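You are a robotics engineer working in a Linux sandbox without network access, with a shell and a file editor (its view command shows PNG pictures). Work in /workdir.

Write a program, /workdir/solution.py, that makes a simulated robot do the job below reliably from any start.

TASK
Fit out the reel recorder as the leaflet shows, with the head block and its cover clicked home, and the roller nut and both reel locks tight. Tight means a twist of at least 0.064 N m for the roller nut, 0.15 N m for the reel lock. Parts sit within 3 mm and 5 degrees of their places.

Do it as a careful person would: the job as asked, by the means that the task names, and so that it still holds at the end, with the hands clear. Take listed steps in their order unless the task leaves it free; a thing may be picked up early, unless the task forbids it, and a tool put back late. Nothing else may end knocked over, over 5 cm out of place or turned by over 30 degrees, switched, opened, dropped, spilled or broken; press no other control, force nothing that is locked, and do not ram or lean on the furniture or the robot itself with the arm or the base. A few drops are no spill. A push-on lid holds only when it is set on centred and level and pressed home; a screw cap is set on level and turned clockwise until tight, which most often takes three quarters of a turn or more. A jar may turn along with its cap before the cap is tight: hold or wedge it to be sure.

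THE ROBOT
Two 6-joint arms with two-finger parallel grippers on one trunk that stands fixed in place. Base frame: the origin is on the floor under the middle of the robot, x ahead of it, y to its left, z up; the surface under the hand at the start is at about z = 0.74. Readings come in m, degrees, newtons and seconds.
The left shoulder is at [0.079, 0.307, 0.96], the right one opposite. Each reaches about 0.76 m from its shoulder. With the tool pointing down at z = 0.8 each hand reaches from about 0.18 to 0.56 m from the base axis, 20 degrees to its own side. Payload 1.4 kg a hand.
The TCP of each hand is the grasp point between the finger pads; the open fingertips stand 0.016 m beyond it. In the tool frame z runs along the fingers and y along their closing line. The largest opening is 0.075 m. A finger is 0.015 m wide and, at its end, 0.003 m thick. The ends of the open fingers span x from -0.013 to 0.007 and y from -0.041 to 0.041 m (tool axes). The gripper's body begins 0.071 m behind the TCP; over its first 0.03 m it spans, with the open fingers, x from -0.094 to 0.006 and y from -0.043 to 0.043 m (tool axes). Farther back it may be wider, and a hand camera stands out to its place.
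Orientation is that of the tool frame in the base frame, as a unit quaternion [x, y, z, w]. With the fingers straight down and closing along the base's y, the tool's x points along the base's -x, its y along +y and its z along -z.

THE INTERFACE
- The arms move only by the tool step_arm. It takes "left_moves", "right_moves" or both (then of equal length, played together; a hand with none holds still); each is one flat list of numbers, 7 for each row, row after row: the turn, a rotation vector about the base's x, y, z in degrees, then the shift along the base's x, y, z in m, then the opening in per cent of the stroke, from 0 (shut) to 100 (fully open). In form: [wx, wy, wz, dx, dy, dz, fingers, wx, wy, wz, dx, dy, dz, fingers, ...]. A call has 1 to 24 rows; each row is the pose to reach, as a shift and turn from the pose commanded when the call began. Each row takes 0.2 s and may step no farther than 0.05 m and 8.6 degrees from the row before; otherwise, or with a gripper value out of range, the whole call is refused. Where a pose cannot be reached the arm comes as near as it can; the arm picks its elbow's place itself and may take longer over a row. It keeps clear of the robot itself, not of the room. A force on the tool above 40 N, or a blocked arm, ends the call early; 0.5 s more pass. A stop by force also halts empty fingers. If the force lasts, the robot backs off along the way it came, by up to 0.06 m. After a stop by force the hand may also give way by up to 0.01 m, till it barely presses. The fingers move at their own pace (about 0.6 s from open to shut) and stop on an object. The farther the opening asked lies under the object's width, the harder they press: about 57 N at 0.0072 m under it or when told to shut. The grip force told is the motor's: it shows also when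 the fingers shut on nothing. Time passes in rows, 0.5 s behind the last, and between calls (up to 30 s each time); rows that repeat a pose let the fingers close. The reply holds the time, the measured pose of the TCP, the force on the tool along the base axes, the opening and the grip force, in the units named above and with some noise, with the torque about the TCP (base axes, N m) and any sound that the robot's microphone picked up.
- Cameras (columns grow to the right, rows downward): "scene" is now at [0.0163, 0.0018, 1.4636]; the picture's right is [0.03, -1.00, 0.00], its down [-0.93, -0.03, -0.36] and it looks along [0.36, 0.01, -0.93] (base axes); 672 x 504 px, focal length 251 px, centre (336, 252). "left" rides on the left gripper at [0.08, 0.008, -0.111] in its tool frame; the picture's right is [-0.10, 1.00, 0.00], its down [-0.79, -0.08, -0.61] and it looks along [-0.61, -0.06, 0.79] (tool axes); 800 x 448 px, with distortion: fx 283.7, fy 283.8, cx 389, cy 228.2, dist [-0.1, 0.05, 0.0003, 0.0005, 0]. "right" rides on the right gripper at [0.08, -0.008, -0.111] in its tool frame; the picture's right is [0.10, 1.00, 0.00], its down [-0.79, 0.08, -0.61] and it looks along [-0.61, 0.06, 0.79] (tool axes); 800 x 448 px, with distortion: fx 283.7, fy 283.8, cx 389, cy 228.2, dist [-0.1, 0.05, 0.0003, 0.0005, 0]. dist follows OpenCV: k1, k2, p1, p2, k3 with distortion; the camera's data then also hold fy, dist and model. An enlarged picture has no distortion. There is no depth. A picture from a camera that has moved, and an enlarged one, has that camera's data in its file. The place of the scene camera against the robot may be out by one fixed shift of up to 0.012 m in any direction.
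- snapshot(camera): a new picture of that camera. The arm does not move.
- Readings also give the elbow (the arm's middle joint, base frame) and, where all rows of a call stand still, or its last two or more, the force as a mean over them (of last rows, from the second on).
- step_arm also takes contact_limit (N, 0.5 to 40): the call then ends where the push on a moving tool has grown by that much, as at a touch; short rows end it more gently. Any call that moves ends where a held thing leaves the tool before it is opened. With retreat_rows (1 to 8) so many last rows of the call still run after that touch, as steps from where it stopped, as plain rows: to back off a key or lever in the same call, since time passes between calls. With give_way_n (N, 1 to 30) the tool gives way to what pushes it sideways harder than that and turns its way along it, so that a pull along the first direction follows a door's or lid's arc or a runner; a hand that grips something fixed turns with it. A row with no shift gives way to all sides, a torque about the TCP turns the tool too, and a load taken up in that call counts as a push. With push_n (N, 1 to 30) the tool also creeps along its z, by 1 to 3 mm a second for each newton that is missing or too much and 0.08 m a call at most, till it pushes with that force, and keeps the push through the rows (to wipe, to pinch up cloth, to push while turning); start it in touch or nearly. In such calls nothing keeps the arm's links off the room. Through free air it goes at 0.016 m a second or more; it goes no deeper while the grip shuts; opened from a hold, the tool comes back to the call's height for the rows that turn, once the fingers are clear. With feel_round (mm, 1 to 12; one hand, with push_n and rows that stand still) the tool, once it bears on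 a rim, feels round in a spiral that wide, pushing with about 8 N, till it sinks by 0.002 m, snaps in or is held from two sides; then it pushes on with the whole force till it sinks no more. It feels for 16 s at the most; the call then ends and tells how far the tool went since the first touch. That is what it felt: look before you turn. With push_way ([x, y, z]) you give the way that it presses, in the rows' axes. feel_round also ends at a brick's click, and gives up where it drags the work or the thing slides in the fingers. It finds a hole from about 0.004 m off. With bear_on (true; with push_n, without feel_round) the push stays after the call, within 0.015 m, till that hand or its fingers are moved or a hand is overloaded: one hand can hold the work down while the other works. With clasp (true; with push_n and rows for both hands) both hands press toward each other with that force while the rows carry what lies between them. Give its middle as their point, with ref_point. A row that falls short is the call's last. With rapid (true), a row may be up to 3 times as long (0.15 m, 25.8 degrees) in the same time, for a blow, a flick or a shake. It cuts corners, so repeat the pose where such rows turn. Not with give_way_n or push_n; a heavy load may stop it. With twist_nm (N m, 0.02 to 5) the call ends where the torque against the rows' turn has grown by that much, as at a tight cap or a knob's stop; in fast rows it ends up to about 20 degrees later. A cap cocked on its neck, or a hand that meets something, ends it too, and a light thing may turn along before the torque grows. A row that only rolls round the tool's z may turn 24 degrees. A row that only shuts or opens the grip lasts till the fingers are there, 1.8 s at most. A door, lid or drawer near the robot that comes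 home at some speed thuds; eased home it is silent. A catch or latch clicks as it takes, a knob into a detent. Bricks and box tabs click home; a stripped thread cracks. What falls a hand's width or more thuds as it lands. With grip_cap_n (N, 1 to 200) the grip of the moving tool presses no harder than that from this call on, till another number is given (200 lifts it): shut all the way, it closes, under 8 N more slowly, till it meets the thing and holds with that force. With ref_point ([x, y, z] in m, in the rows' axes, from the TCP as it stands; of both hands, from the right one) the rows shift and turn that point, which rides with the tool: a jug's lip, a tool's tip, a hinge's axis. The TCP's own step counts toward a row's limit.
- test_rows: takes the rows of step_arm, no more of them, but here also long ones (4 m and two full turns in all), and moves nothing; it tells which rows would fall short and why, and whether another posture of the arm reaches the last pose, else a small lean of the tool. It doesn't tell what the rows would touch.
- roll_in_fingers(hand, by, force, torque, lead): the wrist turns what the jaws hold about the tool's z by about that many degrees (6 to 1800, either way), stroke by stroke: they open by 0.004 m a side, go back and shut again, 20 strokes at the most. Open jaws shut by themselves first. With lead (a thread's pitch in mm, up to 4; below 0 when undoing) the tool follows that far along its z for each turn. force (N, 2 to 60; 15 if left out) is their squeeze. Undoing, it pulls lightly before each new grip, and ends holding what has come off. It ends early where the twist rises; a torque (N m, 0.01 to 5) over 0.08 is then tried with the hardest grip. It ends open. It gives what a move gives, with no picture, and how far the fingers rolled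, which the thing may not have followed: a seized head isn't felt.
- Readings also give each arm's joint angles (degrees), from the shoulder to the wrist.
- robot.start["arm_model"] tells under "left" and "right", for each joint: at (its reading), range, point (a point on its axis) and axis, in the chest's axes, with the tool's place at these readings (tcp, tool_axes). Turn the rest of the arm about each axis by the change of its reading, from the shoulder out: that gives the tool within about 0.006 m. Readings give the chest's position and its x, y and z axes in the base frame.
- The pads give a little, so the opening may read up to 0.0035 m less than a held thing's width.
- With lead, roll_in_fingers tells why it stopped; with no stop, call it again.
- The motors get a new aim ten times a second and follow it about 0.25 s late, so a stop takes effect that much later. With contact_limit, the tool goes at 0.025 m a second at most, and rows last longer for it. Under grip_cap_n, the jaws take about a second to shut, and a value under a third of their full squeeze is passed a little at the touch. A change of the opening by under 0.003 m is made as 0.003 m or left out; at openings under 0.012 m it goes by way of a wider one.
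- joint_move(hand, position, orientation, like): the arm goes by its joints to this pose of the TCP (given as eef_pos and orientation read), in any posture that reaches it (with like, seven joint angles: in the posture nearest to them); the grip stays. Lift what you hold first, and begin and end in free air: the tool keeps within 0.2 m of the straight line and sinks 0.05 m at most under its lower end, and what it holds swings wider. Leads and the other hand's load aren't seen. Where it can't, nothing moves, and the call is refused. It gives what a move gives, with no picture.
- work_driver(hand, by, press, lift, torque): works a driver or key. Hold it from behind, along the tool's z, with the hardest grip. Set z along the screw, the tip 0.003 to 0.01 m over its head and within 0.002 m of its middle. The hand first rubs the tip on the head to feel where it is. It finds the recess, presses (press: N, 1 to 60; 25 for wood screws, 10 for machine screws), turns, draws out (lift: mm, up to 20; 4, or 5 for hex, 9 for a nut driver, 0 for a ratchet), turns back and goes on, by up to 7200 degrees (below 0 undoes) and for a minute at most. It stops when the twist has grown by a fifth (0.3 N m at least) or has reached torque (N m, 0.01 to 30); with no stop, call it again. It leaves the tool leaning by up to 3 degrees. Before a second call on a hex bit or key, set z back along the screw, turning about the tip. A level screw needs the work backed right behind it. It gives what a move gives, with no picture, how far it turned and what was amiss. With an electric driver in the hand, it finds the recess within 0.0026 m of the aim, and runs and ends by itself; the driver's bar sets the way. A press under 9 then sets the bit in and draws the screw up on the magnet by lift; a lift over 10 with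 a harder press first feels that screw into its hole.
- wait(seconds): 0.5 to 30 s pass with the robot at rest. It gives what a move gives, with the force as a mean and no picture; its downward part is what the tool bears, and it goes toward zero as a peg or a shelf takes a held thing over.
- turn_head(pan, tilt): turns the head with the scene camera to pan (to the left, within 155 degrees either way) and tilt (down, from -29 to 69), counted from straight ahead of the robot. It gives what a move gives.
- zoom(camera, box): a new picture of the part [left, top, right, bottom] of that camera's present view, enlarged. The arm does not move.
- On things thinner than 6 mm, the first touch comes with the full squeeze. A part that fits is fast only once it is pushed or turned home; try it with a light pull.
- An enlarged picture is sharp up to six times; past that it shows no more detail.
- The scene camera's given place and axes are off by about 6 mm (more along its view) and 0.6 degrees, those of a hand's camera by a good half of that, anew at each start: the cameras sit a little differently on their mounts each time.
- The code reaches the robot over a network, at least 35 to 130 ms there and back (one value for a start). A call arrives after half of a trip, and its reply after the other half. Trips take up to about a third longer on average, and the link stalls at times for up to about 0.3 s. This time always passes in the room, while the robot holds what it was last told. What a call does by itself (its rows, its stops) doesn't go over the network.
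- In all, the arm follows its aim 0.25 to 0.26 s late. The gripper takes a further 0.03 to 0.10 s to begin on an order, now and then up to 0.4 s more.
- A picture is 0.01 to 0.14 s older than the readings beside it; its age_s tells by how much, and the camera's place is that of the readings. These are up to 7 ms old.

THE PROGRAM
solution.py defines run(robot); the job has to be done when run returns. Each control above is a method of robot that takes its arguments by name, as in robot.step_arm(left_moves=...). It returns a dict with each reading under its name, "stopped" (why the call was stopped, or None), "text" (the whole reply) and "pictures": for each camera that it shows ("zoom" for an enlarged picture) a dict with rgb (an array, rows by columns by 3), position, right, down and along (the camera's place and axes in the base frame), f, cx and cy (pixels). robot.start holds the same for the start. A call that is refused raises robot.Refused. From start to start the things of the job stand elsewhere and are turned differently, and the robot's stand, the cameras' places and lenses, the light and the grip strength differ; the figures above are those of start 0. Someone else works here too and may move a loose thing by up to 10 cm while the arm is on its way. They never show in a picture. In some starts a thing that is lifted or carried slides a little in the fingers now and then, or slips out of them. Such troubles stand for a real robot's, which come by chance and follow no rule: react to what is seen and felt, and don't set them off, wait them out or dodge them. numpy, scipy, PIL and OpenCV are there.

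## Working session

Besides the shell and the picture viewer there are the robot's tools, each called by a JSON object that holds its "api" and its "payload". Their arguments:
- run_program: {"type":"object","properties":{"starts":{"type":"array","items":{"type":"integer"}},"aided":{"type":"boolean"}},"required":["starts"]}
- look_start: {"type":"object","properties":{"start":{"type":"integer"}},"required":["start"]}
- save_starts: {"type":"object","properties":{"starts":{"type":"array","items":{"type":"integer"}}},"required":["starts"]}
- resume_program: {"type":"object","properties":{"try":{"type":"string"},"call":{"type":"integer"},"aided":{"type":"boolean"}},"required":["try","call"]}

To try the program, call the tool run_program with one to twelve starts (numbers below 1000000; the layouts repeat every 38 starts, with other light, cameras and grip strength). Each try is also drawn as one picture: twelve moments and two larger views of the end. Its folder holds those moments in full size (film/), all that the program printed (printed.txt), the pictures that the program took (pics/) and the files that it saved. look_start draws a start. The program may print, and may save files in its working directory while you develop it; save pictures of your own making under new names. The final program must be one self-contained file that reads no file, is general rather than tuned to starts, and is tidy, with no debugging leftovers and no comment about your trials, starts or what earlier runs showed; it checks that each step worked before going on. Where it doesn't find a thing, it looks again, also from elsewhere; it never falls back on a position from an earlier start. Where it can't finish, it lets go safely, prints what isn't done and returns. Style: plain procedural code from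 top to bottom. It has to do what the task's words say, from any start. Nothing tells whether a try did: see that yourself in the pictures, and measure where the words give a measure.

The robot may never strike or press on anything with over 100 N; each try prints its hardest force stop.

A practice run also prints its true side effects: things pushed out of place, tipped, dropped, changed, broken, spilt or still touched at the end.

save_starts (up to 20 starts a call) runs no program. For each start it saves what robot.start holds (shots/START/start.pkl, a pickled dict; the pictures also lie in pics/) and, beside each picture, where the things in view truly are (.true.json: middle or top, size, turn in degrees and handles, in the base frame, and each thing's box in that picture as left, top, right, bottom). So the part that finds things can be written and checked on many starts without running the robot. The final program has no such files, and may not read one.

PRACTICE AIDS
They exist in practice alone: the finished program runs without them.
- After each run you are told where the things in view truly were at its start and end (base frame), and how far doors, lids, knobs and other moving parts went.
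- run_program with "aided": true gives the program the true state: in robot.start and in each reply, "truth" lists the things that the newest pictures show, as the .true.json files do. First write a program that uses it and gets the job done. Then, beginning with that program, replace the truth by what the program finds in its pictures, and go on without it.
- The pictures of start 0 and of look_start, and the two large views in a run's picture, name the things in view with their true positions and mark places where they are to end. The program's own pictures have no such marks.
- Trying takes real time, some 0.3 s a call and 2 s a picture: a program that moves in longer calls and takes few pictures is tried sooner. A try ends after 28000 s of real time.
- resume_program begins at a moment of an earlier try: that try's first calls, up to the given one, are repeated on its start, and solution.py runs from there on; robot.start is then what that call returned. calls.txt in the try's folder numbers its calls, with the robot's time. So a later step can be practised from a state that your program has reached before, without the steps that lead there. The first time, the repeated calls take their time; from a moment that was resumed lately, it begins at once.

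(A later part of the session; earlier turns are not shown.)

View /workdir/runs/001_start0/pics/001_zoom.png

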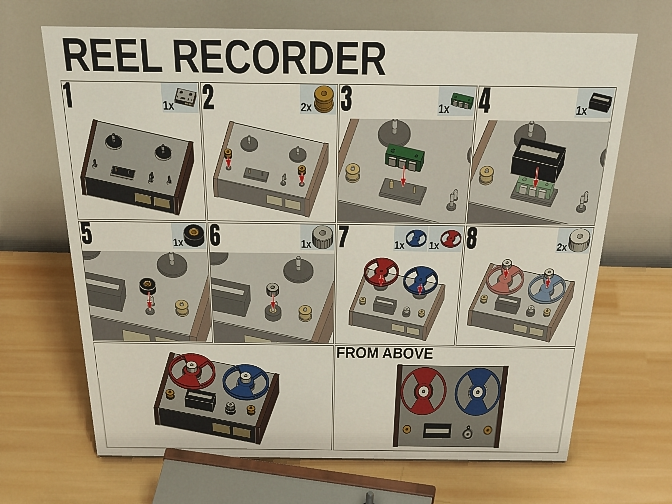

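View /workdir/runs/001_start0/pics/002_zoom.png

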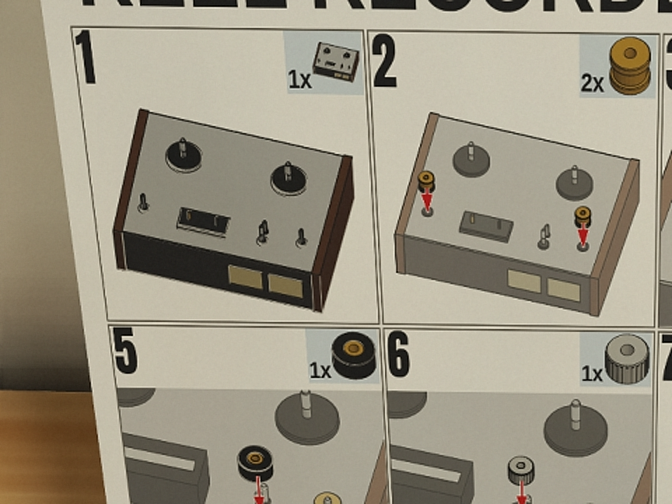

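View /workdir/runs/001_start0/pics/003_zoom.png

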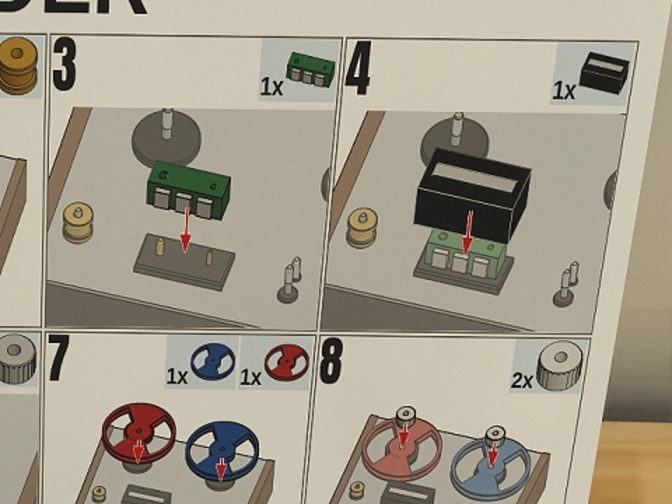

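View /workdir/runs/001_start0/pics/006_zoom.png

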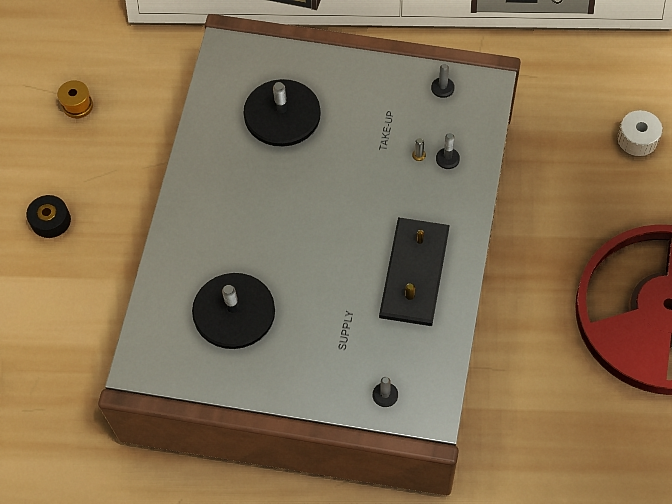

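View /workdir/runs/001_start0/film.png

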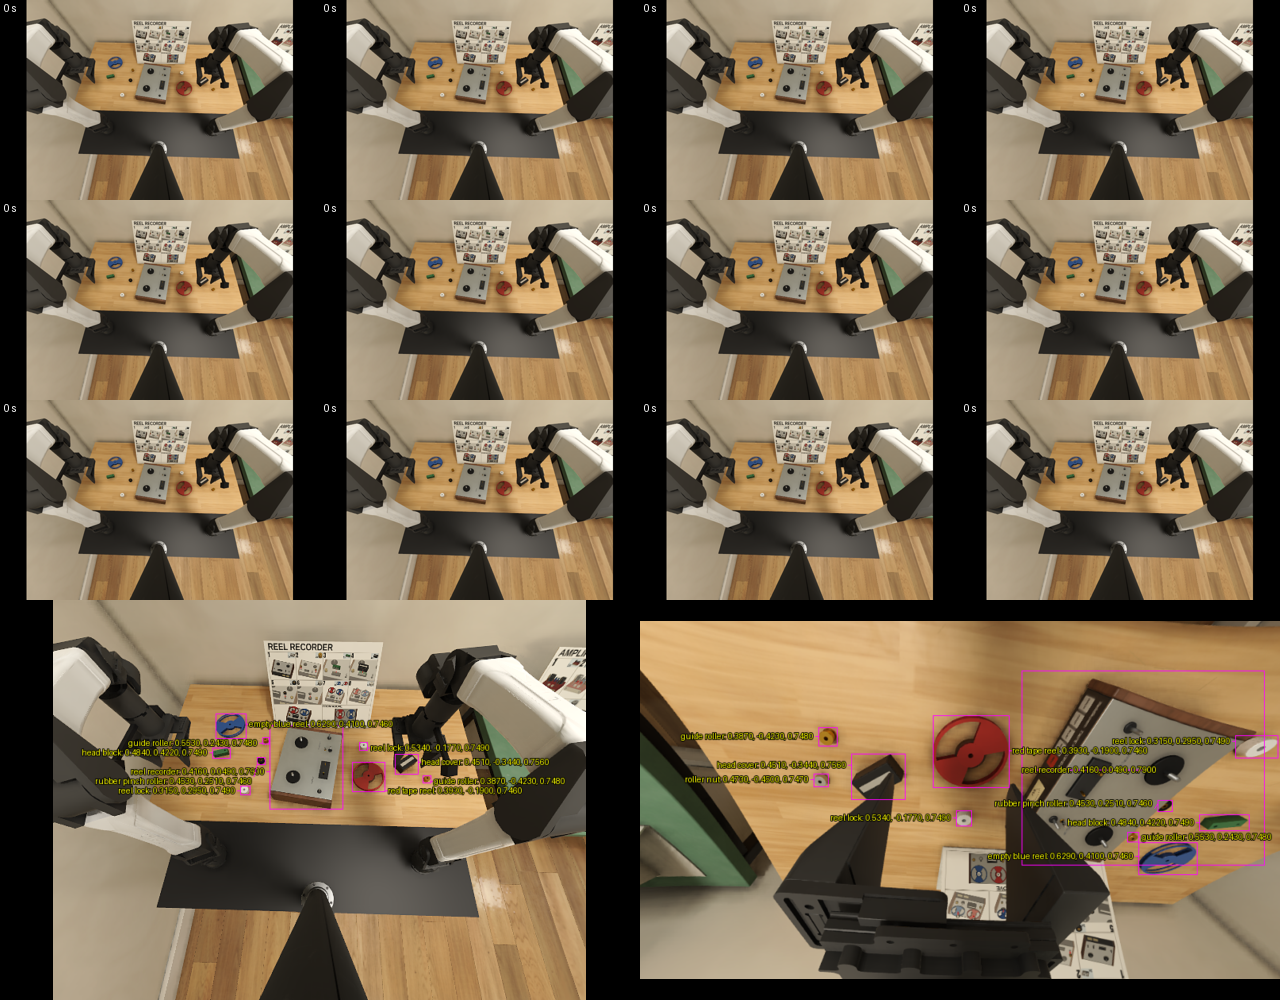

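```bash
cd /workdir; mkdir -p tmp; cat > tmp/sheet.py <<'EOF'
import json, pickle, numpy as np
from PIL import Image, ImageDraw
ims=[]
for i in range(20):
    s=pickle.load(open(f'shots/{i}/start.pkl','rb'))
    im=Image.fromarray(s['pictures']['scene']['rgb']).crop((136,20,556,300))
    ImageDraw.Draw(im).text((2,2),str(i),fill=(255,0,0))
    ims.append(im)
    t=json.load(open(f'shots/{i}/pics/000_scene.true.json'))['things']
    print(i, s['head pan, tilt'], s['left_eef_pos'], s['right_eef_pos'], s['chest position'], np.round(s['pictures']['scene']['position'],3), s['pictures']['scene']['f'], s['pictures']['left']['f'])
    for o in t: print('    ',o['name'],o['centre'],o['size'],o['yaw'],o['tilt'],o['foot_top_z'])
for k in range(2):
    W=Image.new('RGB',(420*3,280*4))
    for j,im in enumerate(ims[k*10:k*10+10]): W.paste(im,((j%3)*420,(j//3)*280))
    W.save(f'tmp/sheet{k}.png')
EOF
python3 tmp/sheet.py
```

```text
0 [1.7, 68.8] [0.2911, 0.411, 0.9868] [0.3096, -0.244, 0.9879] [0.0, -0.0002, 0.96] [0.016 0.002 1.464] 251.4 283.7
     reel recorder [0.416, 0.049, 0.79] [0.306, 0.224, 0.101] -8.0 0 [0.74, 0.841]
     guide roller [0.553, 0.243, 0.748] [0.023, 0.022, 0.016] -3.0 0 [0.74, 0.756]
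     guide roller [0.387, -0.423, 0.748] [0.023, 0.022, 0.016] -52.0 0 [0.74, 0.756]
     rubber pinch roller [0.453, 0.251, 0.746] [0.029, 0.028, 0.012] 64.0 0 [0.74, 0.752]
     red tape reel [0.393, -0.19, 0.746] [0.127, 0.127, 0.012] -130.0 0 [0.74, 0.752]
     empty blue reel [0.629, 0.41, 0.746] [0.127, 0.127, 0.012] -160.0 0 [0.74, 0.752]
     head block [0.484, 0.422, 0.749] [0.06, 0.026, 0.019] 107.0 0 [0.74, 0.759]
     head cover [0.451, -0.344, 0.756] [0.079, 0.041, 0.032] -54.0 0 [0.74, 0.772]
     roller nut [0.473, -0.45, 0.747] [0.021, 0.02, 0.014] 74.0 0 [0.74, 0.754]
     reel lock [0.315, 0.295, 0.749] [0.03, 0.029, 0.018] 107.0 0 [0.74, 0.758]
     reel lock [0.534, -0.177, 0.749] [0.03, 0.029, 0.018] -104.0 0 [0.74, 0.758]
1 [-1.3, 65.2] [0.2901, 0.4166, 0.9868] [0.3121, -0.2408, 1.0239] [0.0, 0.0001, 0.9599] [ 0.022 -0.002  1.468] 296.2 283.7
     reel recorder [0.409, 0.069, 0.79] [0.306, 0.224, 0.101] 10.0 0 [0.74, 0.841]
     guide roller [0.47, 0.251, 0.748] [0.023, 0.022, 0.016] -162.0 0 [0.74, 0.756]
     guide roller [0.428, -0.335, 0.748] [0.023, 0.022, 0.016] -169.0 0 [0.74, 0.756]
     rubber pinch roller [0.604, 0.251, 0.746] [0.029, 0.028, 0.012] -121.0 0 [0.74, 0.752]
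     red tape reel [0.354, -0.198, 0.746] [0.127, 0.127, 0.012] 99.0 0 [0.74, 0.752]
     empty blue reel [0.343, 0.37, 0.746] [0.127, 0.127, 0.012] 106.0 0 [0.74, 0.752]
     head block [0.587, 0.325, 0.749] [0.06, 0.026, 0.019] 143.0 0 [0.74, 0.759]
     head cover [0.509, -0.341, 0.756] [0.079, 0.041, 0.032] -170.0 0 [0.74, 0.772]
     roller nut [0.63, -0.158, 0.747] [0.021, 0.02, 0.014] 147.0 0 [0.74, 0.754]
     reel lock [0.599, 0.613, 0.749] [0.03, 0.029, 0.018] -39.0 0 [0.74, 0.758]
     reel lock [0.454, -0.454, 0.749] [0.03, 0.029, 0.018] 151.0 0 [0.74, 0.758]
2 [-9.8, 61.1] [0.3013, 0.393, 0.9856] [0.2874, -0.2697, 0.9869] [0.0, 0.0, 0.9601] [ 0.027 -0.013  1.473] 264.1 283.7
     reel recorder [0.361, 0.02, 0.79] [0.306, 0.224, 0.101] -90.0 0 [0.74, 0.841]
     guide roller [0.265, 0.331, 0.748] [0.023, 0.022, 0.016] -139.0 0 [0.74, 0.756]
     guide roller [0.456, -0.426, 0.748] [0.023, 0.022, 0.016] -131.0 0 [0.74, 0.756]
     rubber pinch roller [0.335, 0.402, 0.746] [0.029, 0.028, 0.012] 122.0 0 [0.74, 0.752]
     red tape reel [0.441, -0.24, 0.746] [0.127, 0.127, 0.012] -58.0 0 [0.74, 0.752]
     empty blue reel [0.42, 0.258, 0.746] [0.127, 0.127, 0.012] -96.0 0 [0.74, 0.752]
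     head block [0.535, 0.401, 0.749] [0.06, 0.026, 0.019] -86.0 0 [0.74, 0.759]
     head cover [0.363, -0.51, 0.756] [0.079, 0.041, 0.032] 48.0 0 [0.74, 0.772]
     reel lock [0.542, 0.193, 0.749] [0.03, 0.029, 0.018] 113.0 0 [0.74, 0.758]
     reel lock [0.633, -0.391, 0.749] [0.03, 0.029, 0.018] -51.0 0 [0.74, 0.758]
3 [-6.4, 56.7] [0.3035, 0.3893, 0.9849] [0.3109, -0.2421, 0.988] [-0.0, -0.0, 0.9601] [ 0.034 -0.009  1.479] 290.6 283.7
     reel recorder [0.383, -0.022, 0.79] [0.306, 0.224, 0.101] -176.0 0 [0.74, 0.841]
     guide roller [0.633, 0.395, 0.748] [0.023, 0.022, 0.016] 122.0 0 [0.74, 0.756]
     guide roller [0.412, -0.391, 0.748] [0.023, 0.022, 0.016] -28.0 0 [0.74, 0.756]
     rubber pinch roller [0.473, 0.449, 0.746] [0.029, 0.028, 0.012] 102.0 0 [0.74, 0.752]
     red tape reel [0.329, -0.258, 0.746] [0.127, 0.127, 0.012] -98.0 0 [0.74, 0.752]
     empty blue reel [0.28, 0.259, 0.746] [0.127, 0.127, 0.012] 11.0 0 [0.74, 0.752]
     head block [0.433, 0.372, 0.749] [0.06, 0.026, 0.019] 158.0 0 [0.74, 0.759]
     head cover [0.468, -0.536, 0.756] [0.079, 0.041, 0.032] 60.0 0 [0.74, 0.772]
     roller nut [0.593, -0.452, 0.747] [0.021, 0.02, 0.014] 34.0 0 [0.74, 0.754]
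     reel lock [0.336, 0.151, 0.749] [0.03, 0.029, 0.018] 93.0 0 [0.74, 0.758]
     reel lock [0.659, -0.305, 0.749] [0.03, 0.029, 0.018] 80.0 0 [0.74, 0.758]
4 [26.2, 63.8] [0.1795, 0.527, 0.9859] [0.3096, -0.3687, 0.9834] [0.0001, 0.0, 0.96] [0.017 0.031 1.469] 264.3 283.7
     reel recorder [0.425, 0.26, 0.79] [0.306, 0.224, 0.101] -90.0 0 [0.74, 0.841]
     guide roller [0.305, 0.475, 0.748] [0.023, 0.022, 0.016] -114.0 0 [0.74, 0.756]
     guide roller [0.351, -0.114, 0.748] [0.023, 0.022, 0.016] -69.0 0 [0.74, 0.756]
     rubber pinch roller [0.57, 0.563, 0.746] [0.029, 0.028, 0.012] 129.0 0 [0.74, 0.752]
     red tape reel [0.473, 0.001, 0.746] [0.127, 0.127, 0.012] -99.0 0 [0.74, 0.752]
     empty blue reel [0.456, 0.506, 0.746] [0.127, 0.127, 0.012] -9.0 0 [0.74, 0.752]
     head block [0.483, 0.693, 0.749] [0.06, 0.026, 0.019] 136.0 0 [0.74, 0.759]
     head cover [0.444, -0.19, 0.756] [0.079, 0.041, 0.032] 15.0 0 [0.74, 0.772]
     roller nut [0.604, 0.183, 0.747] [0.021, 0.02, 0.014] 71.0 0 [0.74, 0.754]
     reel lock [0.412, 0.704, 0.749] [0.03, 0.029, 0.018] 169.0 0 [0.74, 0.758]
     reel lock [0.296, 0.045, 0.749] [0.03, 0.029, 0.018] 31.0 0 [0.74, 0.758]
5 [4.3, 48.9] [0.2868, 0.4302, 0.9852] [0.2358, -0.4924, 0.9846] [-0.0, -0.0001, 0.96] [0.043 0.007 1.49 ] 291.7 283.7
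     reel recorder [0.463, 0.099, 0.79] [0.306, 0.224, 0.101] -93.0 0 [0.74, 0.841]
     guide roller [0.575, 0.458, 0.748] [0.023, 0.022, 0.016] 18.0 0 [0.74, 0.756]
     guide roller [0.648, -0.31, 0.748] [0.023, 0.022, 0.016] 60.0 0 [0.74, 0.756]
     rubber pinch roller [0.436, 0.651, 0.746] [0.029, 0.028, 0.012] 0.0 0 [0.74, 0.752]
     red tape reel [0.45, -0.168, 0.746] [0.127, 0.127, 0.012] -48.0 0 [0.74, 0.752]
     empty blue reel [0.508, 0.358, 0.746] [0.127, 0.127, 0.012] -86.0 0 [0.74, 0.752]
     head block [0.658, 0.372, 0.749] [0.06, 0.026, 0.019] 94.0 0 [0.74, 0.759]
     head cover [0.747, -0.222, 0.756] [0.079, 0.041, 0.032] -69.0 0 [0.74, 0.772]
     roller nut [0.398, -0.353, 0.747] [0.021, 0.02, 0.014] 48.0 0 [0.74, 0.754]
     reel lock [0.639, 0.298, 0.749] [0.03, 0.029, 0.018] -71.0 0 [0.74, 0.758]
     reel lock [0.552, -0.322, 0.749] [0.03, 0.029, 0.018] -133.0 0 [0.74, 0.758]
6 [-2.9, 64.8] [0.2907, 0.4127, 0.9857] [0.296, -0.26, 0.9877] [0.0001, -0.0001, 0.9599] [ 0.022 -0.003  1.468] 313.4 283.7
     reel recorder [0.345, -0.023, 0.79] [0.306, 0.224, 0.101] 174.0 0 [0.74, 0.841]
     guide roller [0.55, 0.428, 0.748] [0.023, 0.022, 0.016] -37.0 0 [0.74, 0.756]
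     guide roller [0.573, 0.016, 0.748] [0.023, 0.022, 0.016] 110.0 0 [0.74, 0.756]
     rubber pinch roller [0.602, 0.426, 0.746] [0.029, 0.028, 0.012] 116.0 0 [0.74, 0.752]
     red tape reel [0.371, -0.283, 0.746] [0.127, 0.127, 0.012] -42.0 0 [0.74, 0.752]
     empty blue reel [0.595, 0.231, 0.746] [0.127, 0.127, 0.012] 56.0 0 [0.74, 0.752]
     head block [0.304, 0.307, 0.749] [0.06, 0.026, 0.019] 153.0 0 [0.74, 0.759]
     head cover [0.373, -0.436, 0.756] [0.079, 0.041, 0.032] 117.0 0 [0.74, 0.772]
     roller nut [0.492, -0.25, 0.747] [0.021, 0.02, 0.014] 1.0 0 [0.74, 0.754]
     reel lock [0.39, 0.284, 0.749] [0.03, 0.029, 0.018] 54.0 0 [0.74, 0.758]
     reel lock [0.477, -0.404, 0.749] [0.03, 0.029, 0.018] -2.0 0 [0.74, 0.758]
7 [7.0, 58.2] [0.2782, 0.4409, 0.9854] [0.2805, -0.1803, 1.009] [-0.0004, 0.0001, 0.9599] [0.031 0.009 1.476] 278.8 283.7
     reel recorder [0.435, 0.104, 0.79] [0.306, 0.224, 0.101] 1.0 0 [0.74, 0.841]
     guide roller [0.535, 0.56, 0.748] [0.023, 0.022, 0.016] -128.0 0 [0.74, 0.756]
     guide roller [0.645, -0.195, 0.748] [0.023, 0.022, 0.016] 48.0 0 [0.74, 0.756]
     rubber pinch roller [0.609, 0.503, 0.746] [0.029, 0.028, 0.012] -100.0 0 [0.74, 0.752]
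     red tape reel [0.415, -0.129, 0.746] [0.127, 0.127, 0.012] -106.0 0 [0.74, 0.752]
     empty blue reel [0.498, 0.336, 0.746] [0.127, 0.127, 0.012] -100.0 0 [0.74, 0.752]
     head block [0.67, 0.394, 0.749] [0.06, 0.026, 0.019] 111.0 0 [0.74, 0.759]
     head cover [0.51, -0.312, 0.756] [0.079, 0.041, 0.032] -94.0 0 [0.74, 0.772]
     roller nut [0.409, -0.389, 0.747] [0.021, 0.02, 0.014] -13.0 0 [0.74, 0.754]
     reel lock [0.379, 0.504, 0.749] [0.03, 0.029, 0.018] -129.0 0 [0.74, 0.758]
     reel lock [0.364, -0.244, 0.749] [0.03, 0.029, 0.018] -126.0 0 [0.74, 0.758]
8 [8.7, 65.4] [0.2974, 0.4016, 0.9871] [0.3071, -0.293, 0.9879] [-0.0, 0.0001, 0.9599] [0.021 0.01  1.467] 330.4 283.7
     reel recorder [0.32, 0.021, 0.79] [0.306, 0.224, 0.101] -82.0 0 [0.74, 0.841]
     guide roller [0.567, 0.479, 0.748] [0.023, 0.022, 0.016] 6.0 0 [0.74, 0.756]
     guide roller [0.205, -0.211, 0.748] [0.023, 0.022, 0.016] -81.0 0 [0.74, 0.756]
     rubber pinch roller [0.568, 0.416, 0.746] [0.029, 0.028, 0.012] -50.0 0 [0.74, 0.752]
     red tape reel [0.425, -0.247, 0.746] [0.127, 0.127, 0.012] 179.0 0 [0.74, 0.752]
     empty blue reel [0.396, 0.359, 0.746] [0.127, 0.127, 0.012] -27.0 0 [0.74, 0.752]
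     head block [0.249, 0.316, 0.749] [0.06, 0.026, 0.019] 155.0 0 [0.74, 0.759]
     head cover [0.298, -0.244, 0.756] [0.079, 0.041, 0.032] -4.0 0 [0.74, 0.772]
     roller nut [0.41, -0.421, 0.747] [0.021, 0.02, 0.014] -55.0 0 [0.74, 0.754]
     reel lock [0.297, 0.546, 0.749] [0.03, 0.029, 0.018] -126.0 0 [0.74, 0.758]
     reel lock [0.576, -0.175, 0.749] [0.03, 0.029, 0.018] -22.0 0 [0.74, 0.758]
9 [2.5, 63.9] [0.2861, 0.4308, 0.9844] [0.3251, -0.2235, 0.9883] [-0.0, -0.0, 0.9599] [0.024 0.003 1.469] 260.3 283.7
     reel recorder [0.401, 0.053, 0.79] [0.306, 0.224, 0.101] -85.0 0 [0.74, 0.841]
     guide roller [0.28, 0.368, 0.748] [0.023, 0.022, 0.016] -151.0 0 [0.74, 0.756]
     guide roller [0.628, -0.288, 0.748] [0.023, 0.022, 0.016] -172.0 0 [0.74, 0.756]
     rubber pinch roller [0.442, 0.519, 0.746] [0.029, 0.028, 0.012] -115.0 0 [0.74, 0.752]
     red tape reel [0.358, -0.353, 0.746] [0.127, 0.127, 0.012] 74.0 0 [0.74, 0.752]
     empty blue reel [0.449, 0.31, 0.746] [0.127, 0.127, 0.012] -88.0 0 [0.74, 0.752]
     head block [0.587, 0.371, 0.749] [0.06, 0.026, 0.019] 142.0 0 [0.74, 0.759]
     head cover [0.416, -0.206, 0.756] [0.079, 0.041, 0.032] 39.0 0 [0.74, 0.772]
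     roller nut [0.219, -0.053, 0.747] [0.021, 0.02, 0.014] 101.0 0 [0.74, 0.754]
     reel lock [0.602, 0.481, 0.749] [0.03, 0.029, 0.018] 165.0 0 [0.74, 0.758]
     reel lock [0.502, -0.26, 0.749] [0.03, 0.029, 0.018] -103.0 0 [0.74, 0.758]
10 [9.9, 63.0] [0.2767, 0.4428, 0.9856] [0.3053, -0.1448, 0.9909] [-0.0001, -0.0, 0.96] [0.024 0.012 1.47 ] 310.7 283.7
     reel recorder [0.389, 0.096, 0.79] [0.306, 0.224, 0.101] 176.0 0 [0.74, 0.841]
     guide roller [0.374, 0.531, 0.748] [0.023, 0.022, 0.016] -148.0 0 [0.74, 0.756]
     guide roller [0.403, -0.398, 0.748] [0.023, 0.022, 0.016] -100.0 0 [0.74, 0.756]
     rubber pinch roller [0.315, 0.609, 0.746] [0.029, 0.028, 0.012] -177.0 0 [0.74, 0.752]
     red tape reel [0.373, -0.183, 0.746] [0.127, 0.127, 0.012] -90.0 0 [0.74, 0.752]
     empty blue reel [0.324, 0.356, 0.746] [0.127, 0.127, 0.012] 144.0 0 [0.74, 0.752]
     head block [0.591, 0.472, 0.749] [0.06, 0.026, 0.019] -70.0 0 [0.74, 0.759]
     head cover [0.237, -0.286, 0.756] [0.079, 0.041, 0.032] -92.0 0 [0.74, 0.772]
     roller nut [0.295, -0.072, 0.747] [0.021, 0.02, 0.014] -143.0 0 [0.74, 0.754]
     reel lock [0.381, 0.586, 0.749] [0.03, 0.029, 0.018] 150.0 0 [0.74, 0.758]
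     reel lock [0.537, -0.283, 0.749] [0.03, 0.029, 0.018] -54.0 0 [0.74, 0.758]
     recorder leaflet [0.698, 0.009, 0.873] [0.42, 0.193, 0.265] -89.0 0 [0.74, 1.005]
11 [15.4, 64.0] [0.2481, 0.4801, 0.9848] [0.2787, -0.4424, 0.9864] [0.0001, -0.0001, 0.9601] [0.021 0.019 1.469] 308.0 283.7
     reel recorder [0.399, 0.162, 0.79] [0.306, 0.224, 0.101] 2.0 0 [0.74, 0.841]
     guide roller [0.324, 0.645, 0.748] [0.023, 0.022, 0.016] 111.0 0 [0.74, 0.756]
     guide roller [0.501, -0.311, 0.748] [0.023, 0.022, 0.016] -90.0 0 [0.74, 0.756]
     rubber pinch roller [0.335, 0.34, 0.746] [0.029, 0.028, 0.012] 67.0 0 [0.74, 0.752]
     red tape reel [0.51, -0.138, 0.746] [0.127, 0.127, 0.012] -94.0 0 [0.74, 0.752]
     empty blue reel [0.492, 0.371, 0.746] [0.127, 0.127, 0.012] -101.0 0 [0.74, 0.752]
     head block [0.226, 0.518, 0.749] [0.06, 0.026, 0.019] -174.0 0 [0.74, 0.759]
     head cover [0.253, -0.138, 0.756] [0.079, 0.041, 0.032] 3.0 0 [0.74, 0.772]
     roller nut [0.533, 0.002, 0.747] [0.021, 0.02, 0.014] -109.0 0 [0.74, 0.754]
     reel lock [0.52, 0.509, 0.749] [0.03, 0.029, 0.018] -127.0 0 [0.74, 0.758]
     reel lock [0.372, -0.124, 0.749] [0.03, 0.029, 0.018] 20.0 0 [0.74, 0.758]
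12 [-1.4, 60.9] [0.2728, 0.4493, 0.9854] [0.3031, -0.1357, 0.9876] [-0.0001, -0.0, 0.9601] [ 0.028 -0.002  1.473] 268.6 283.7
     reel recorder [0.393, 0.034, 0.79] [0.306, 0.224, 0.101] -97.0 0 [0.74, 0.841]
     guide roller [0.449, 0.588, 0.748] [0.023, 0.022, 0.016] -129.0 0 [0.74, 0.756]
     guide roller [0.604, -0.119, 0.748] [0.023, 0.022, 0.016] -167.0 0 [0.74, 0.756]
     rubber pinch roller [0.455, 0.497, 0.746] [0.029, 0.028, 0.012] -64.0 0 [0.74, 0.752]
     red tape reel [0.526, -0.262, 0.746] [0.127, 0.127, 0.012] 166.0 0 [0.74, 0.752]
     empty blue reel [0.414, 0.31, 0.746] [0.127, 0.127, 0.012] -72.0 0 [0.74, 0.752]
     head block [0.297, 0.33, 0.749] [0.06, 0.026, 0.019] -85.0 0 [0.74, 0.759]
     head cover [0.394, -0.484, 0.756] [0.079, 0.041, 0.032] 48.0 0 [0.74, 0.772]
     roller nut [0.57, 0.029, 0.747] [0.021, 0.02, 0.014] -116.0 0 [0.74, 0.754]
     reel lock [0.568, 0.524, 0.749] [0.03, 0.029, 0.018] 159.0 0 [0.74, 0.758]
     reel lock [0.268, -0.219, 0.749] [0.03, 0.029, 0.018] -95.0 0 [0.74, 0.758]
13 [-4.7, 64.5] [0.3025, 0.3903, 0.9843] [0.2746, -0.2842, 1.0088] [0.0001, 0.0001, 0.9599] [ 0.023 -0.006  1.468] 307.5 283.7
     reel recorder [0.351, 0.026, 0.79] [0.306, 0.224, 0.101] -2.0 0 [0.74, 0.841]
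     guide roller [0.648, 0.423, 0.748] [0.023, 0.022, 0.016] -3.0 0 [0.74, 0.756]
     guide roller [0.205, -0.444, 0.748] [0.023, 0.022, 0.016] -160.0 0 [0.74, 0.756]
     rubber pinch roller [0.571, 0.371, 0.746] [0.029, 0.028, 0.012] 152.0 0 [0.74, 0.752]
     red tape reel [0.374, -0.219, 0.746] [0.127, 0.127, 0.012] -88.0 0 [0.74, 0.752]
     empty blue reel [0.329, 0.277, 0.746] [0.127, 0.127, 0.012] 44.0 0 [0.74, 0.752]
     head block [0.49, 0.403, 0.749] [0.06, 0.026, 0.019] -90.0 0 [0.74, 0.759]
     head cover [0.339, -0.384, 0.756] [0.079, 0.041, 0.032] -71.0 0 [0.74, 0.772]
     roller nut [0.459, -0.385, 0.747] [0.021, 0.02, 0.014] 124.0 0 [0.74, 0.754]
     reel lock [0.554, 0.286, 0.749] [0.03, 0.029, 0.018] 54.0 0 [0.74, 0.758]
     reel lock [0.498, -0.317, 0.749] [0.03, 0.029, 0.018] 68.0 0 [0.74, 0.758]
14 [9.0, 57.4] [0.2976, 0.4048, 0.9847] [0.2898, -0.2677, 0.9867] [0.0001, -0.0001, 0.9601] [0.032 0.012 1.478] 306.3 283.7
     reel recorder [0.411, 0.011, 0.79] [0.306, 0.224, 0.101] -85.0 0 [0.74, 0.841]
     guide roller [0.482, 0.22, 0.748] [0.023, 0.022, 0.016] 46.0 0 [0.74, 0.756]
     guide roller [0.25, -0.217, 0.748] [0.023, 0.022, 0.016] -70.0 0 [0.74, 0.756]
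     rubber pinch roller [0.344, 0.215, 0.746] [0.029, 0.028, 0.012] -64.0 0 [0.74, 0.752]
     red tape reel [0.456, -0.256, 0.746] [0.127, 0.127, 0.012] -84.0 0 [0.74, 0.752]
     empty blue reel [0.492, 0.41, 0.746] [0.127, 0.127, 0.012] 50.0 0 [0.74, 0.752]
     head block [0.291, 0.4, 0.749] [0.06, 0.026, 0.019] -78.0 0 [0.74, 0.759]
     head cover [0.388, -0.385, 0.756] [0.079, 0.041, 0.032] 129.0 0 [0.74, 0.772]
     roller nut [0.659, -0.333, 0.747] [0.021, 0.02, 0.014] -69.0 0 [0.74, 0.754]
     reel lock [0.296, 0.498, 0.749] [0.03, 0.029, 0.018] -117.0 0 [0.74, 0.758]
     reel lock [0.473, -0.419, 0.749] [0.03, 0.029, 0.018] 40.0 0 [0.74, 0.758]
15 [11.9, 56.1] [0.2653, 0.4582, 0.9845] [0.2616, -0.4689, 0.9888] [0.0002, -0.0001, 0.96] [0.033 0.017 1.479] 315.7 283.7
     reel recorder [0.391, 0.116, 0.79] [0.306, 0.224, 0.101] 16.0 0 [0.74, 0.841]
     guide roller [0.531, 0.528, 0.748] [0.023, 0.022, 0.016] -98.0 0 [0.74, 0.756]
     guide roller [0.32, -0.222, 0.748] [0.023, 0.022, 0.016] 56.0 0 [0.74, 0.756]
     rubber pinch roller [0.424, 0.322, 0.746] [0.029, 0.028, 0.012] -10.0 0 [0.74, 0.752]
     red tape reel [0.503, -0.217, 0.746] [0.127, 0.127, 0.012] 101.0 0 [0.74, 0.752]
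     empty blue reel [0.558, 0.388, 0.746] [0.127, 0.127, 0.012] 103.0 0 [0.74, 0.752]
     head block [0.534, 0.587, 0.749] [0.06, 0.026, 0.019] -177.0 0 [0.74, 0.759]
     head cover [0.669, -0.338, 0.756] [0.079, 0.041, 0.032] -148.0 0 [0.74, 0.772]
     roller nut [0.533, -0.32, 0.747] [0.021, 0.02, 0.014] 100.0 0 [0.74, 0.754]
     reel lock [0.272, 0.407, 0.749] [0.03, 0.029, 0.018] 69.0 0 [0.74, 0.758]
     reel lock [0.288, -0.121, 0.749] [0.03, 0.029, 0.018] 147.0 0 [0.74, 0.758]
16 [-6.3, 60.4] [0.2882, 0.4222, 0.9854] [0.2832, -0.174, 1.0194] [-0.0, -0.0003, 0.9602] [ 0.029 -0.008  1.474] 309.2 283.7
     reel recorder [0.35, 0.022, 0.79] [0.306, 0.224, 0.101] -85.0 0 [0.74, 0.841]
     guide roller [0.343, 0.392, 0.748] [0.023, 0.022, 0.016] -1.0 0 [0.74, 0.756]
     guide roller [0.557, -0.162, 0.748] [0.023, 0.022, 0.016] 158.0 0 [0.74, 0.756]
     rubber pinch roller [0.548, 0.489, 0.746] [0.029, 0.028, 0.012] 83.0 0 [0.74, 0.752]
     red tape reel [0.423, -0.238, 0.746] [0.127, 0.127, 0.012] -76.0 0 [0.74, 0.752]
     empty blue reel [0.393, 0.282, 0.746] [0.127, 0.127, 0.012] -173.0 0 [0.74, 0.752]
     head block [0.538, 0.365, 0.749] [0.06, 0.026, 0.019] 42.0 0 [0.74, 0.759]
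     head cover [0.354, -0.468, 0.756] [0.079, 0.041, 0.032] -109.0 0 [0.74, 0.772]
     roller nut [0.454, -0.376, 0.747] [0.021, 0.02, 0.014] -172.0 0 [0.74, 0.754]
     reel lock [0.267, 0.238, 0.749] [0.03, 0.029, 0.018] 93.0 0 [0.74, 0.758]
     reel lock [0.21, -0.18, 0.749] [0.03, 0.029, 0.018] -32.0 0 [0.74, 0.758]
17 [11.6, 66.1] [0.2453, 0.4837, 0.9848] [0.2787, -0.4398, 0.9853] [-0.0, 0.0, 0.96] [0.019 0.014 1.467] 312.0 283.7
     reel recorder [0.417, 0.192, 0.79] [0.306, 0.224, 0.101] -3.0 0 [0.74, 0.841]
     guide roller [0.35, 0.347, 0.748] [0.023, 0.022, 0.016] -98.0 0 [0.74, 0.756]
     guide roller [0.535, -0.182, 0.748] [0.023, 0.022, 0.016] 29.0 0 [0.74, 0.756]
     rubber pinch roller [0.491, 0.503, 0.746] [0.029, 0.028, 0.012] 97.0 0 [0.74, 0.752]
     red tape reel [0.3, -0.057, 0.746] [0.127, 0.127, 0.012] 175.0 0 [0.74, 0.752]
     empty blue reel [0.447, 0.405, 0.746] [0.127, 0.127, 0.012] -88.0 0 [0.74, 0.752]
     head block [0.306, 0.589, 0.749] [0.06, 0.026, 0.019] -7.0 0 [0.74, 0.759]
     head cover [0.662, -0.226, 0.756] [0.079, 0.041, 0.032] 115.0 0 [0.74, 0.772]
     roller nut [0.497, -0.301, 0.747] [0.021, 0.02, 0.014] -178.0 0 [0.74, 0.754]
     reel lock [0.678, 0.479, 0.749] [0.03, 0.029, 0.018] 149.0 0 [0.74, 0.758]
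     reel lock [0.508, -0.12, 0.749] [0.03, 0.029, 0.018] -128.0 0 [0.74, 0.758]
18 [4.8, 62.8] [0.3002, 0.3958, 0.9842] [0.2745, -0.2857, 0.9864] [0.0001, 0.0001, 0.96] [0.025 0.006 1.47 ] 328.9 283.7
     reel recorder [0.506, -0.059, 0.79] [0.306, 0.224, 0.101] -90.0 0 [0.74, 0.841]
     guide roller [0.579, 0.25, 0.748] [0.023, 0.022, 0.016] 175.0 0 [0.74, 0.756]
     guide roller [0.564, -0.321, 0.748] [0.023, 0.022, 0.016] -1.0 0 [0.74, 0.756]
     rubber pinch roller [0.781, 0.329, 0.746] [0.029, 0.028, 0.012] -164.0 0 [0.74, 0.752]
     red tape reel [0.56, -0.484, 0.746] [0.127, 0.127, 0.012] 46.0 0 [0.74, 0.752]
     empty blue reel [0.438, 0.211, 0.746] [0.127, 0.127, 0.012] -45.0 0 [0.74, 0.752]
     head block [0.451, 0.445, 0.749] [0.06, 0.026, 0.019] -19.0 0 [0.74, 0.759]
     head cover [0.778, -0.29, 0.756] [0.079, 0.041, 0.032] -116.0 0 [0.74, 0.772]
     roller nut [0.334, -0.212, 0.747] [0.021, 0.02, 0.014] 155.0 0 [0.74, 0.754]
     reel lock [0.556, 0.373, 0.749] [0.03, 0.029, 0.018] 114.0 0 [0.74, 0.758]
     reel lock [0.426, -0.349, 0.749] [0.03, 0.029, 0.018] 55.0 0 [0.74, 0.758]
19 [15.2, 61.5] [0.2666, 0.4606, 0.9848] [0.3121, -0.1157, 0.9878] [0.0001, 0.0001, 0.9602] [0.025 0.019 1.472] 312.3 283.7
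     reel recorder [0.406, 0.183, 0.79] [0.306, 0.224, 0.101] -91.0 0 [0.74, 0.841]
     guide roller [0.604, 0.613, 0.748] [0.023, 0.022, 0.016] 54.0 0 [0.74, 0.756]
     guide roller [0.352, -0.189, 0.748] [0.023, 0.022, 0.016] 109.0 0 [0.74, 0.756]
     rubber pinch roller [0.483, 0.405, 0.746] [0.029, 0.028, 0.012] 111.0 0 [0.74, 0.752]
     red tape reel [0.334, -0.076, 0.746] [0.127, 0.127, 0.012] -8.0 0 [0.74, 0.752]
     empty blue reel [0.339, 0.443, 0.746] [0.127, 0.127, 0.012] -106.0 0 [0.74, 0.752]
     head block [0.569, 0.274, 0.749] [0.06, 0.026, 0.019] -150.0 0 [0.74, 0.759]
     head cover [0.555, -0.084, 0.756] [0.079, 0.041, 0.032] 18.0 0 [0.74, 0.772]
     roller nut [0.535, -0.157, 0.747] [0.021, 0.02, 0.014] 133.0 0 [0.74, 0.754]
     reel lock [0.495, 0.641, 0.749] [0.03, 0.029, 0.018] -172.0 0 [0.74, 0.758]
     reel lock [0.431, -0.265, 0.749] [0.03, 0.029, 0.018] -170.0 0 [0.74, 0.758]
```

View /workdir/tmp/sheet0.png

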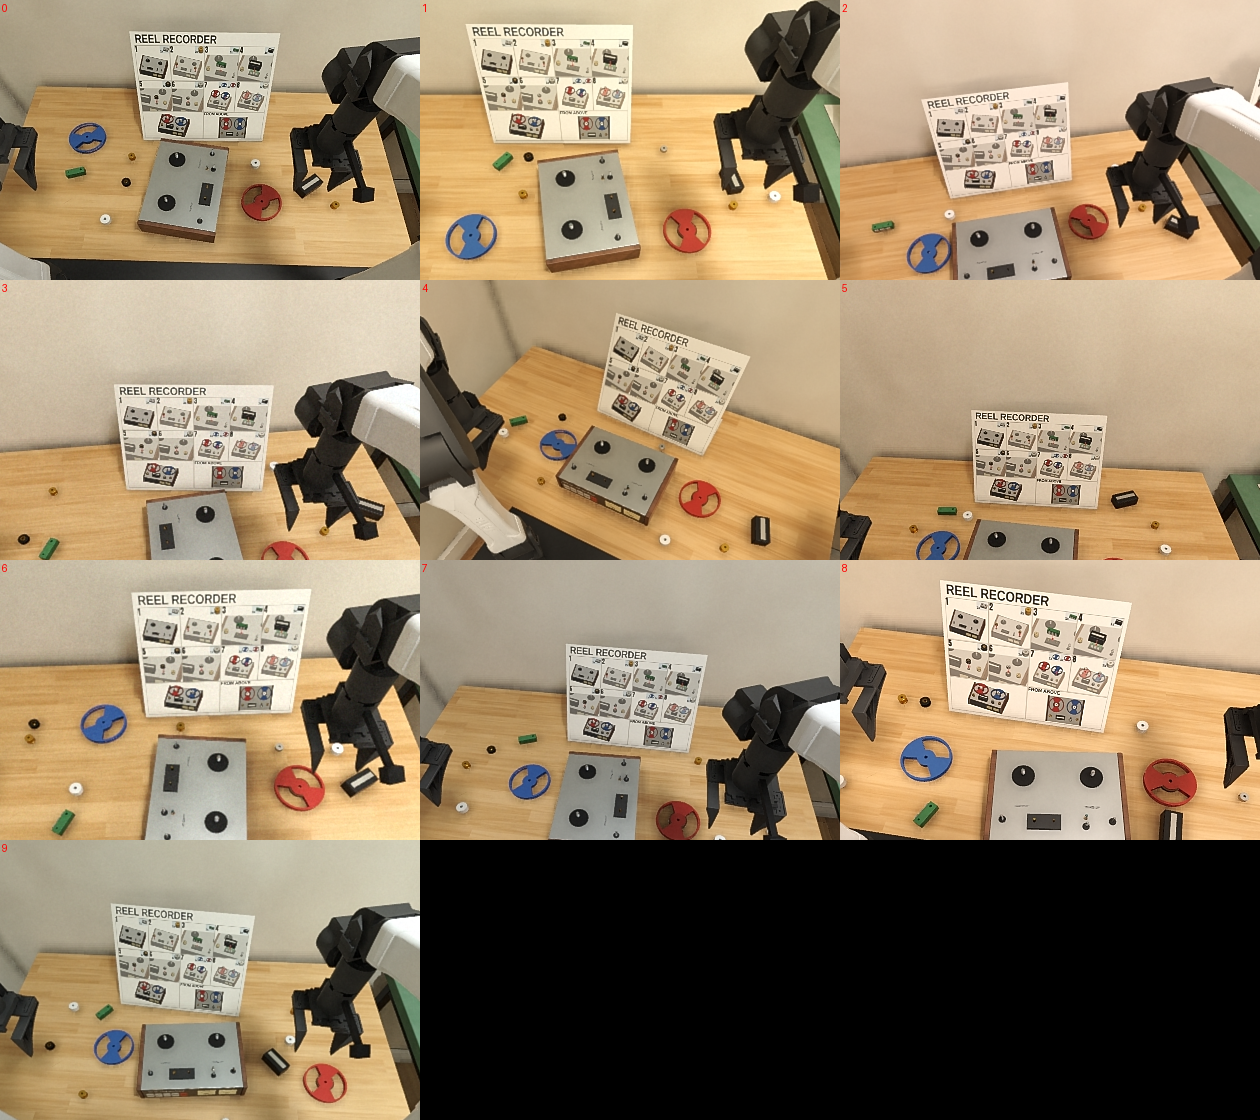

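View /workdir/tmp/sheet1.png

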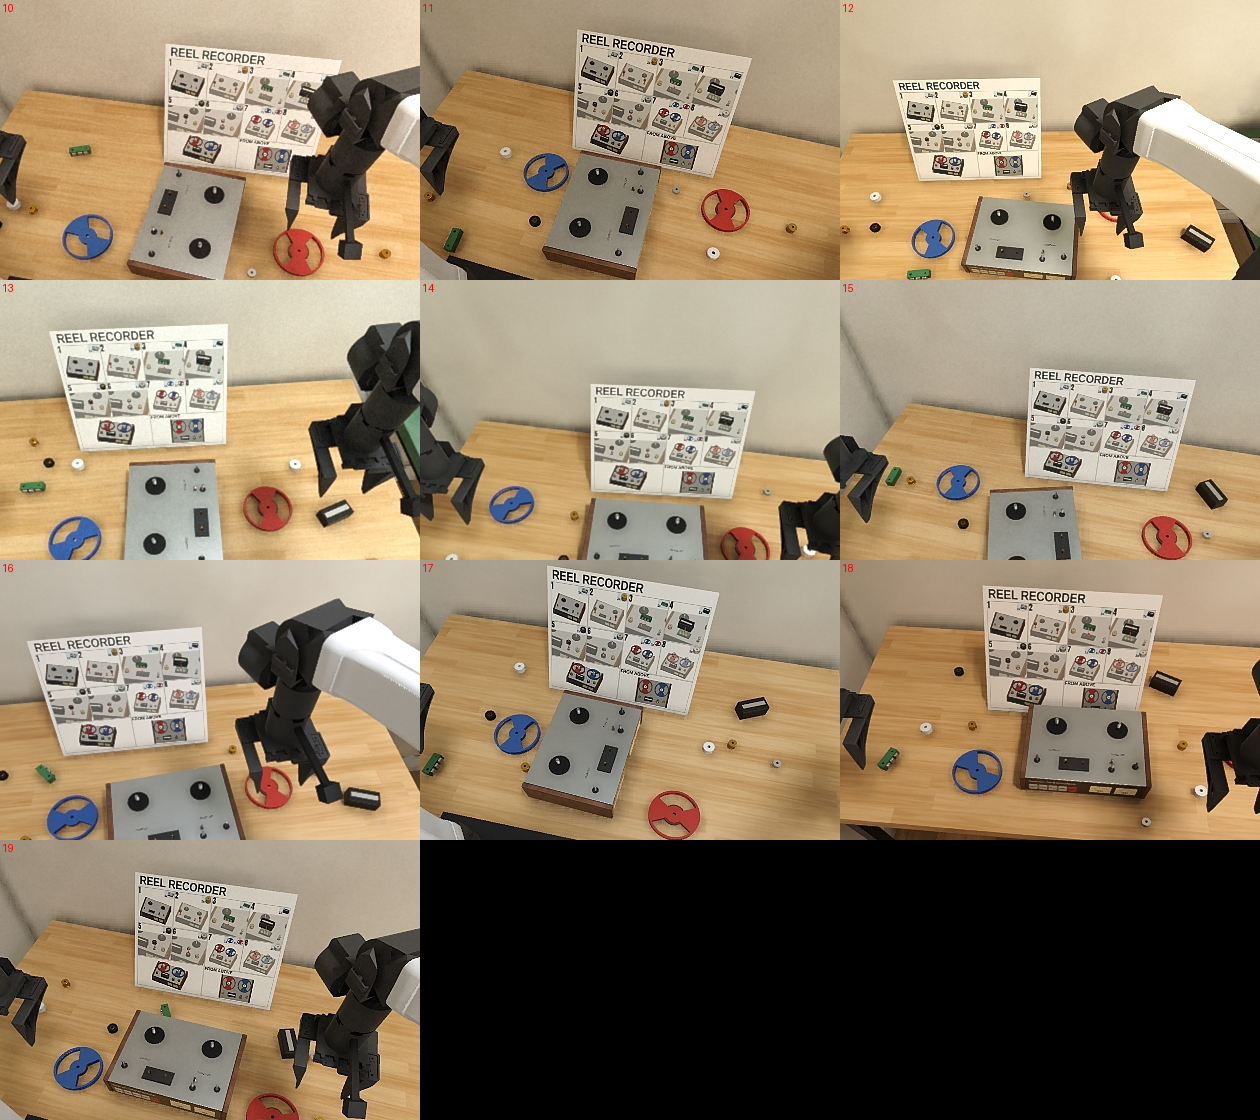

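```bash
cd /workdir; cat > lib0.py <<'EOF'
import numpy as np, pickle
from scipy.spatial.transform import Rotation as Rot
DOWN=np.diag([-1.,1,-1])
def pose(r,h): return np.array(r[h+'_eef_pos']), Rot.from_quat(r[h+'_orientation']).as_matrix()
def rz(a): return Rot.from_euler('z',a,degrees=True).as_matrix()
def ry(a): return Rot.from_euler('y',a,degrees=True).as_matrix()
def rx(a): return Rot.from_euler('x',a,degrees=True).as_matrix()
class B:
    def __init__(s,robot):
        s.robot=robot; s.r=robot.start; s.cmd={h:pose(s.r,h) for h in ('left','right')}; s.g={'left':100,'right':100}; s.log=[]
    def rec(s,tag,r):
        s.log.append((tag,{k:(v if k!='pictures' else {c:{a:b for a,b in p.items() if a!='rgb'} for c,p in v.items()}) for k,v in r.items()},dict(s.cmd)))
    def go(s,h,p,R=None,g=None,hold=0,step=0.04,**kw):
        p0,R0=s.cmd[h]
        if R is None: R=R0
        if g is not None: s.g[h]=g
        d=np.array(p)-p0; w=Rot.from_matrix(R@R0.T).as_rotvec(degrees=True)
        n=int(max(1,np.ceil(np.linalg.norm(d)/step),np.ceil(np.linalg.norm(w)/8)))
        rows=[]
        for i in range(1,n+1): rows+=[*(w*i/n),*(d*i/n),s.g[h]]
        rows+=[*w,*d,s.g[h]]*hold
        s.r=s.robot.step_arm(**{h+'_moves':[float(x) for x in rows]},**kw)
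        s.cmd[h]=(np.array(p,float),R)
        s.rec('go',s.r)
        pm,Rm=pose(s.r,h)
        print(h,'t',s.r['clock'],'cmd',np.round(p,4),'err mm',np.round((pm-p)*1000,1),'deg',np.round(Rot.from_matrix(Rm@R.T).as_rotvec(degrees=True),1),'F',s.r[h+'_ft_force'],s.r[h+'_joint angles'],s.r['stopped'],list(s.r.get('pictures',{})))
        return s.r
    def save(s): pickle.dump(s.log,open('log.pkl','wb'))
EOF
cat > solution.py <<'EOF'
import sys, os
print(os.getcwd(), os.listdir('.'), __file__ if '__file__' in globals() else None)
sys.path.insert(0,'/workdir')
from lib0 import *
def run(robot):
    b=B(robot)
    r=b.go('left',[0.36,0.12,0.93],DOWN)
    print(r['text']); print(r.keys())
    r=robot.snapshot(camera='left'); print(r['text']); print(r.keys())
    r=robot.zoom(camera='left',box=[200,0,600,224]); print(r['text'])
    r=robot.test_rows(left_moves=[0,0,0,0.3,0,0,100]); print(r['text']); print(r.keys())
    r=robot.wait(seconds=1); print(r['text'])
    b.save()
EOF
```

```text
(no output)
```

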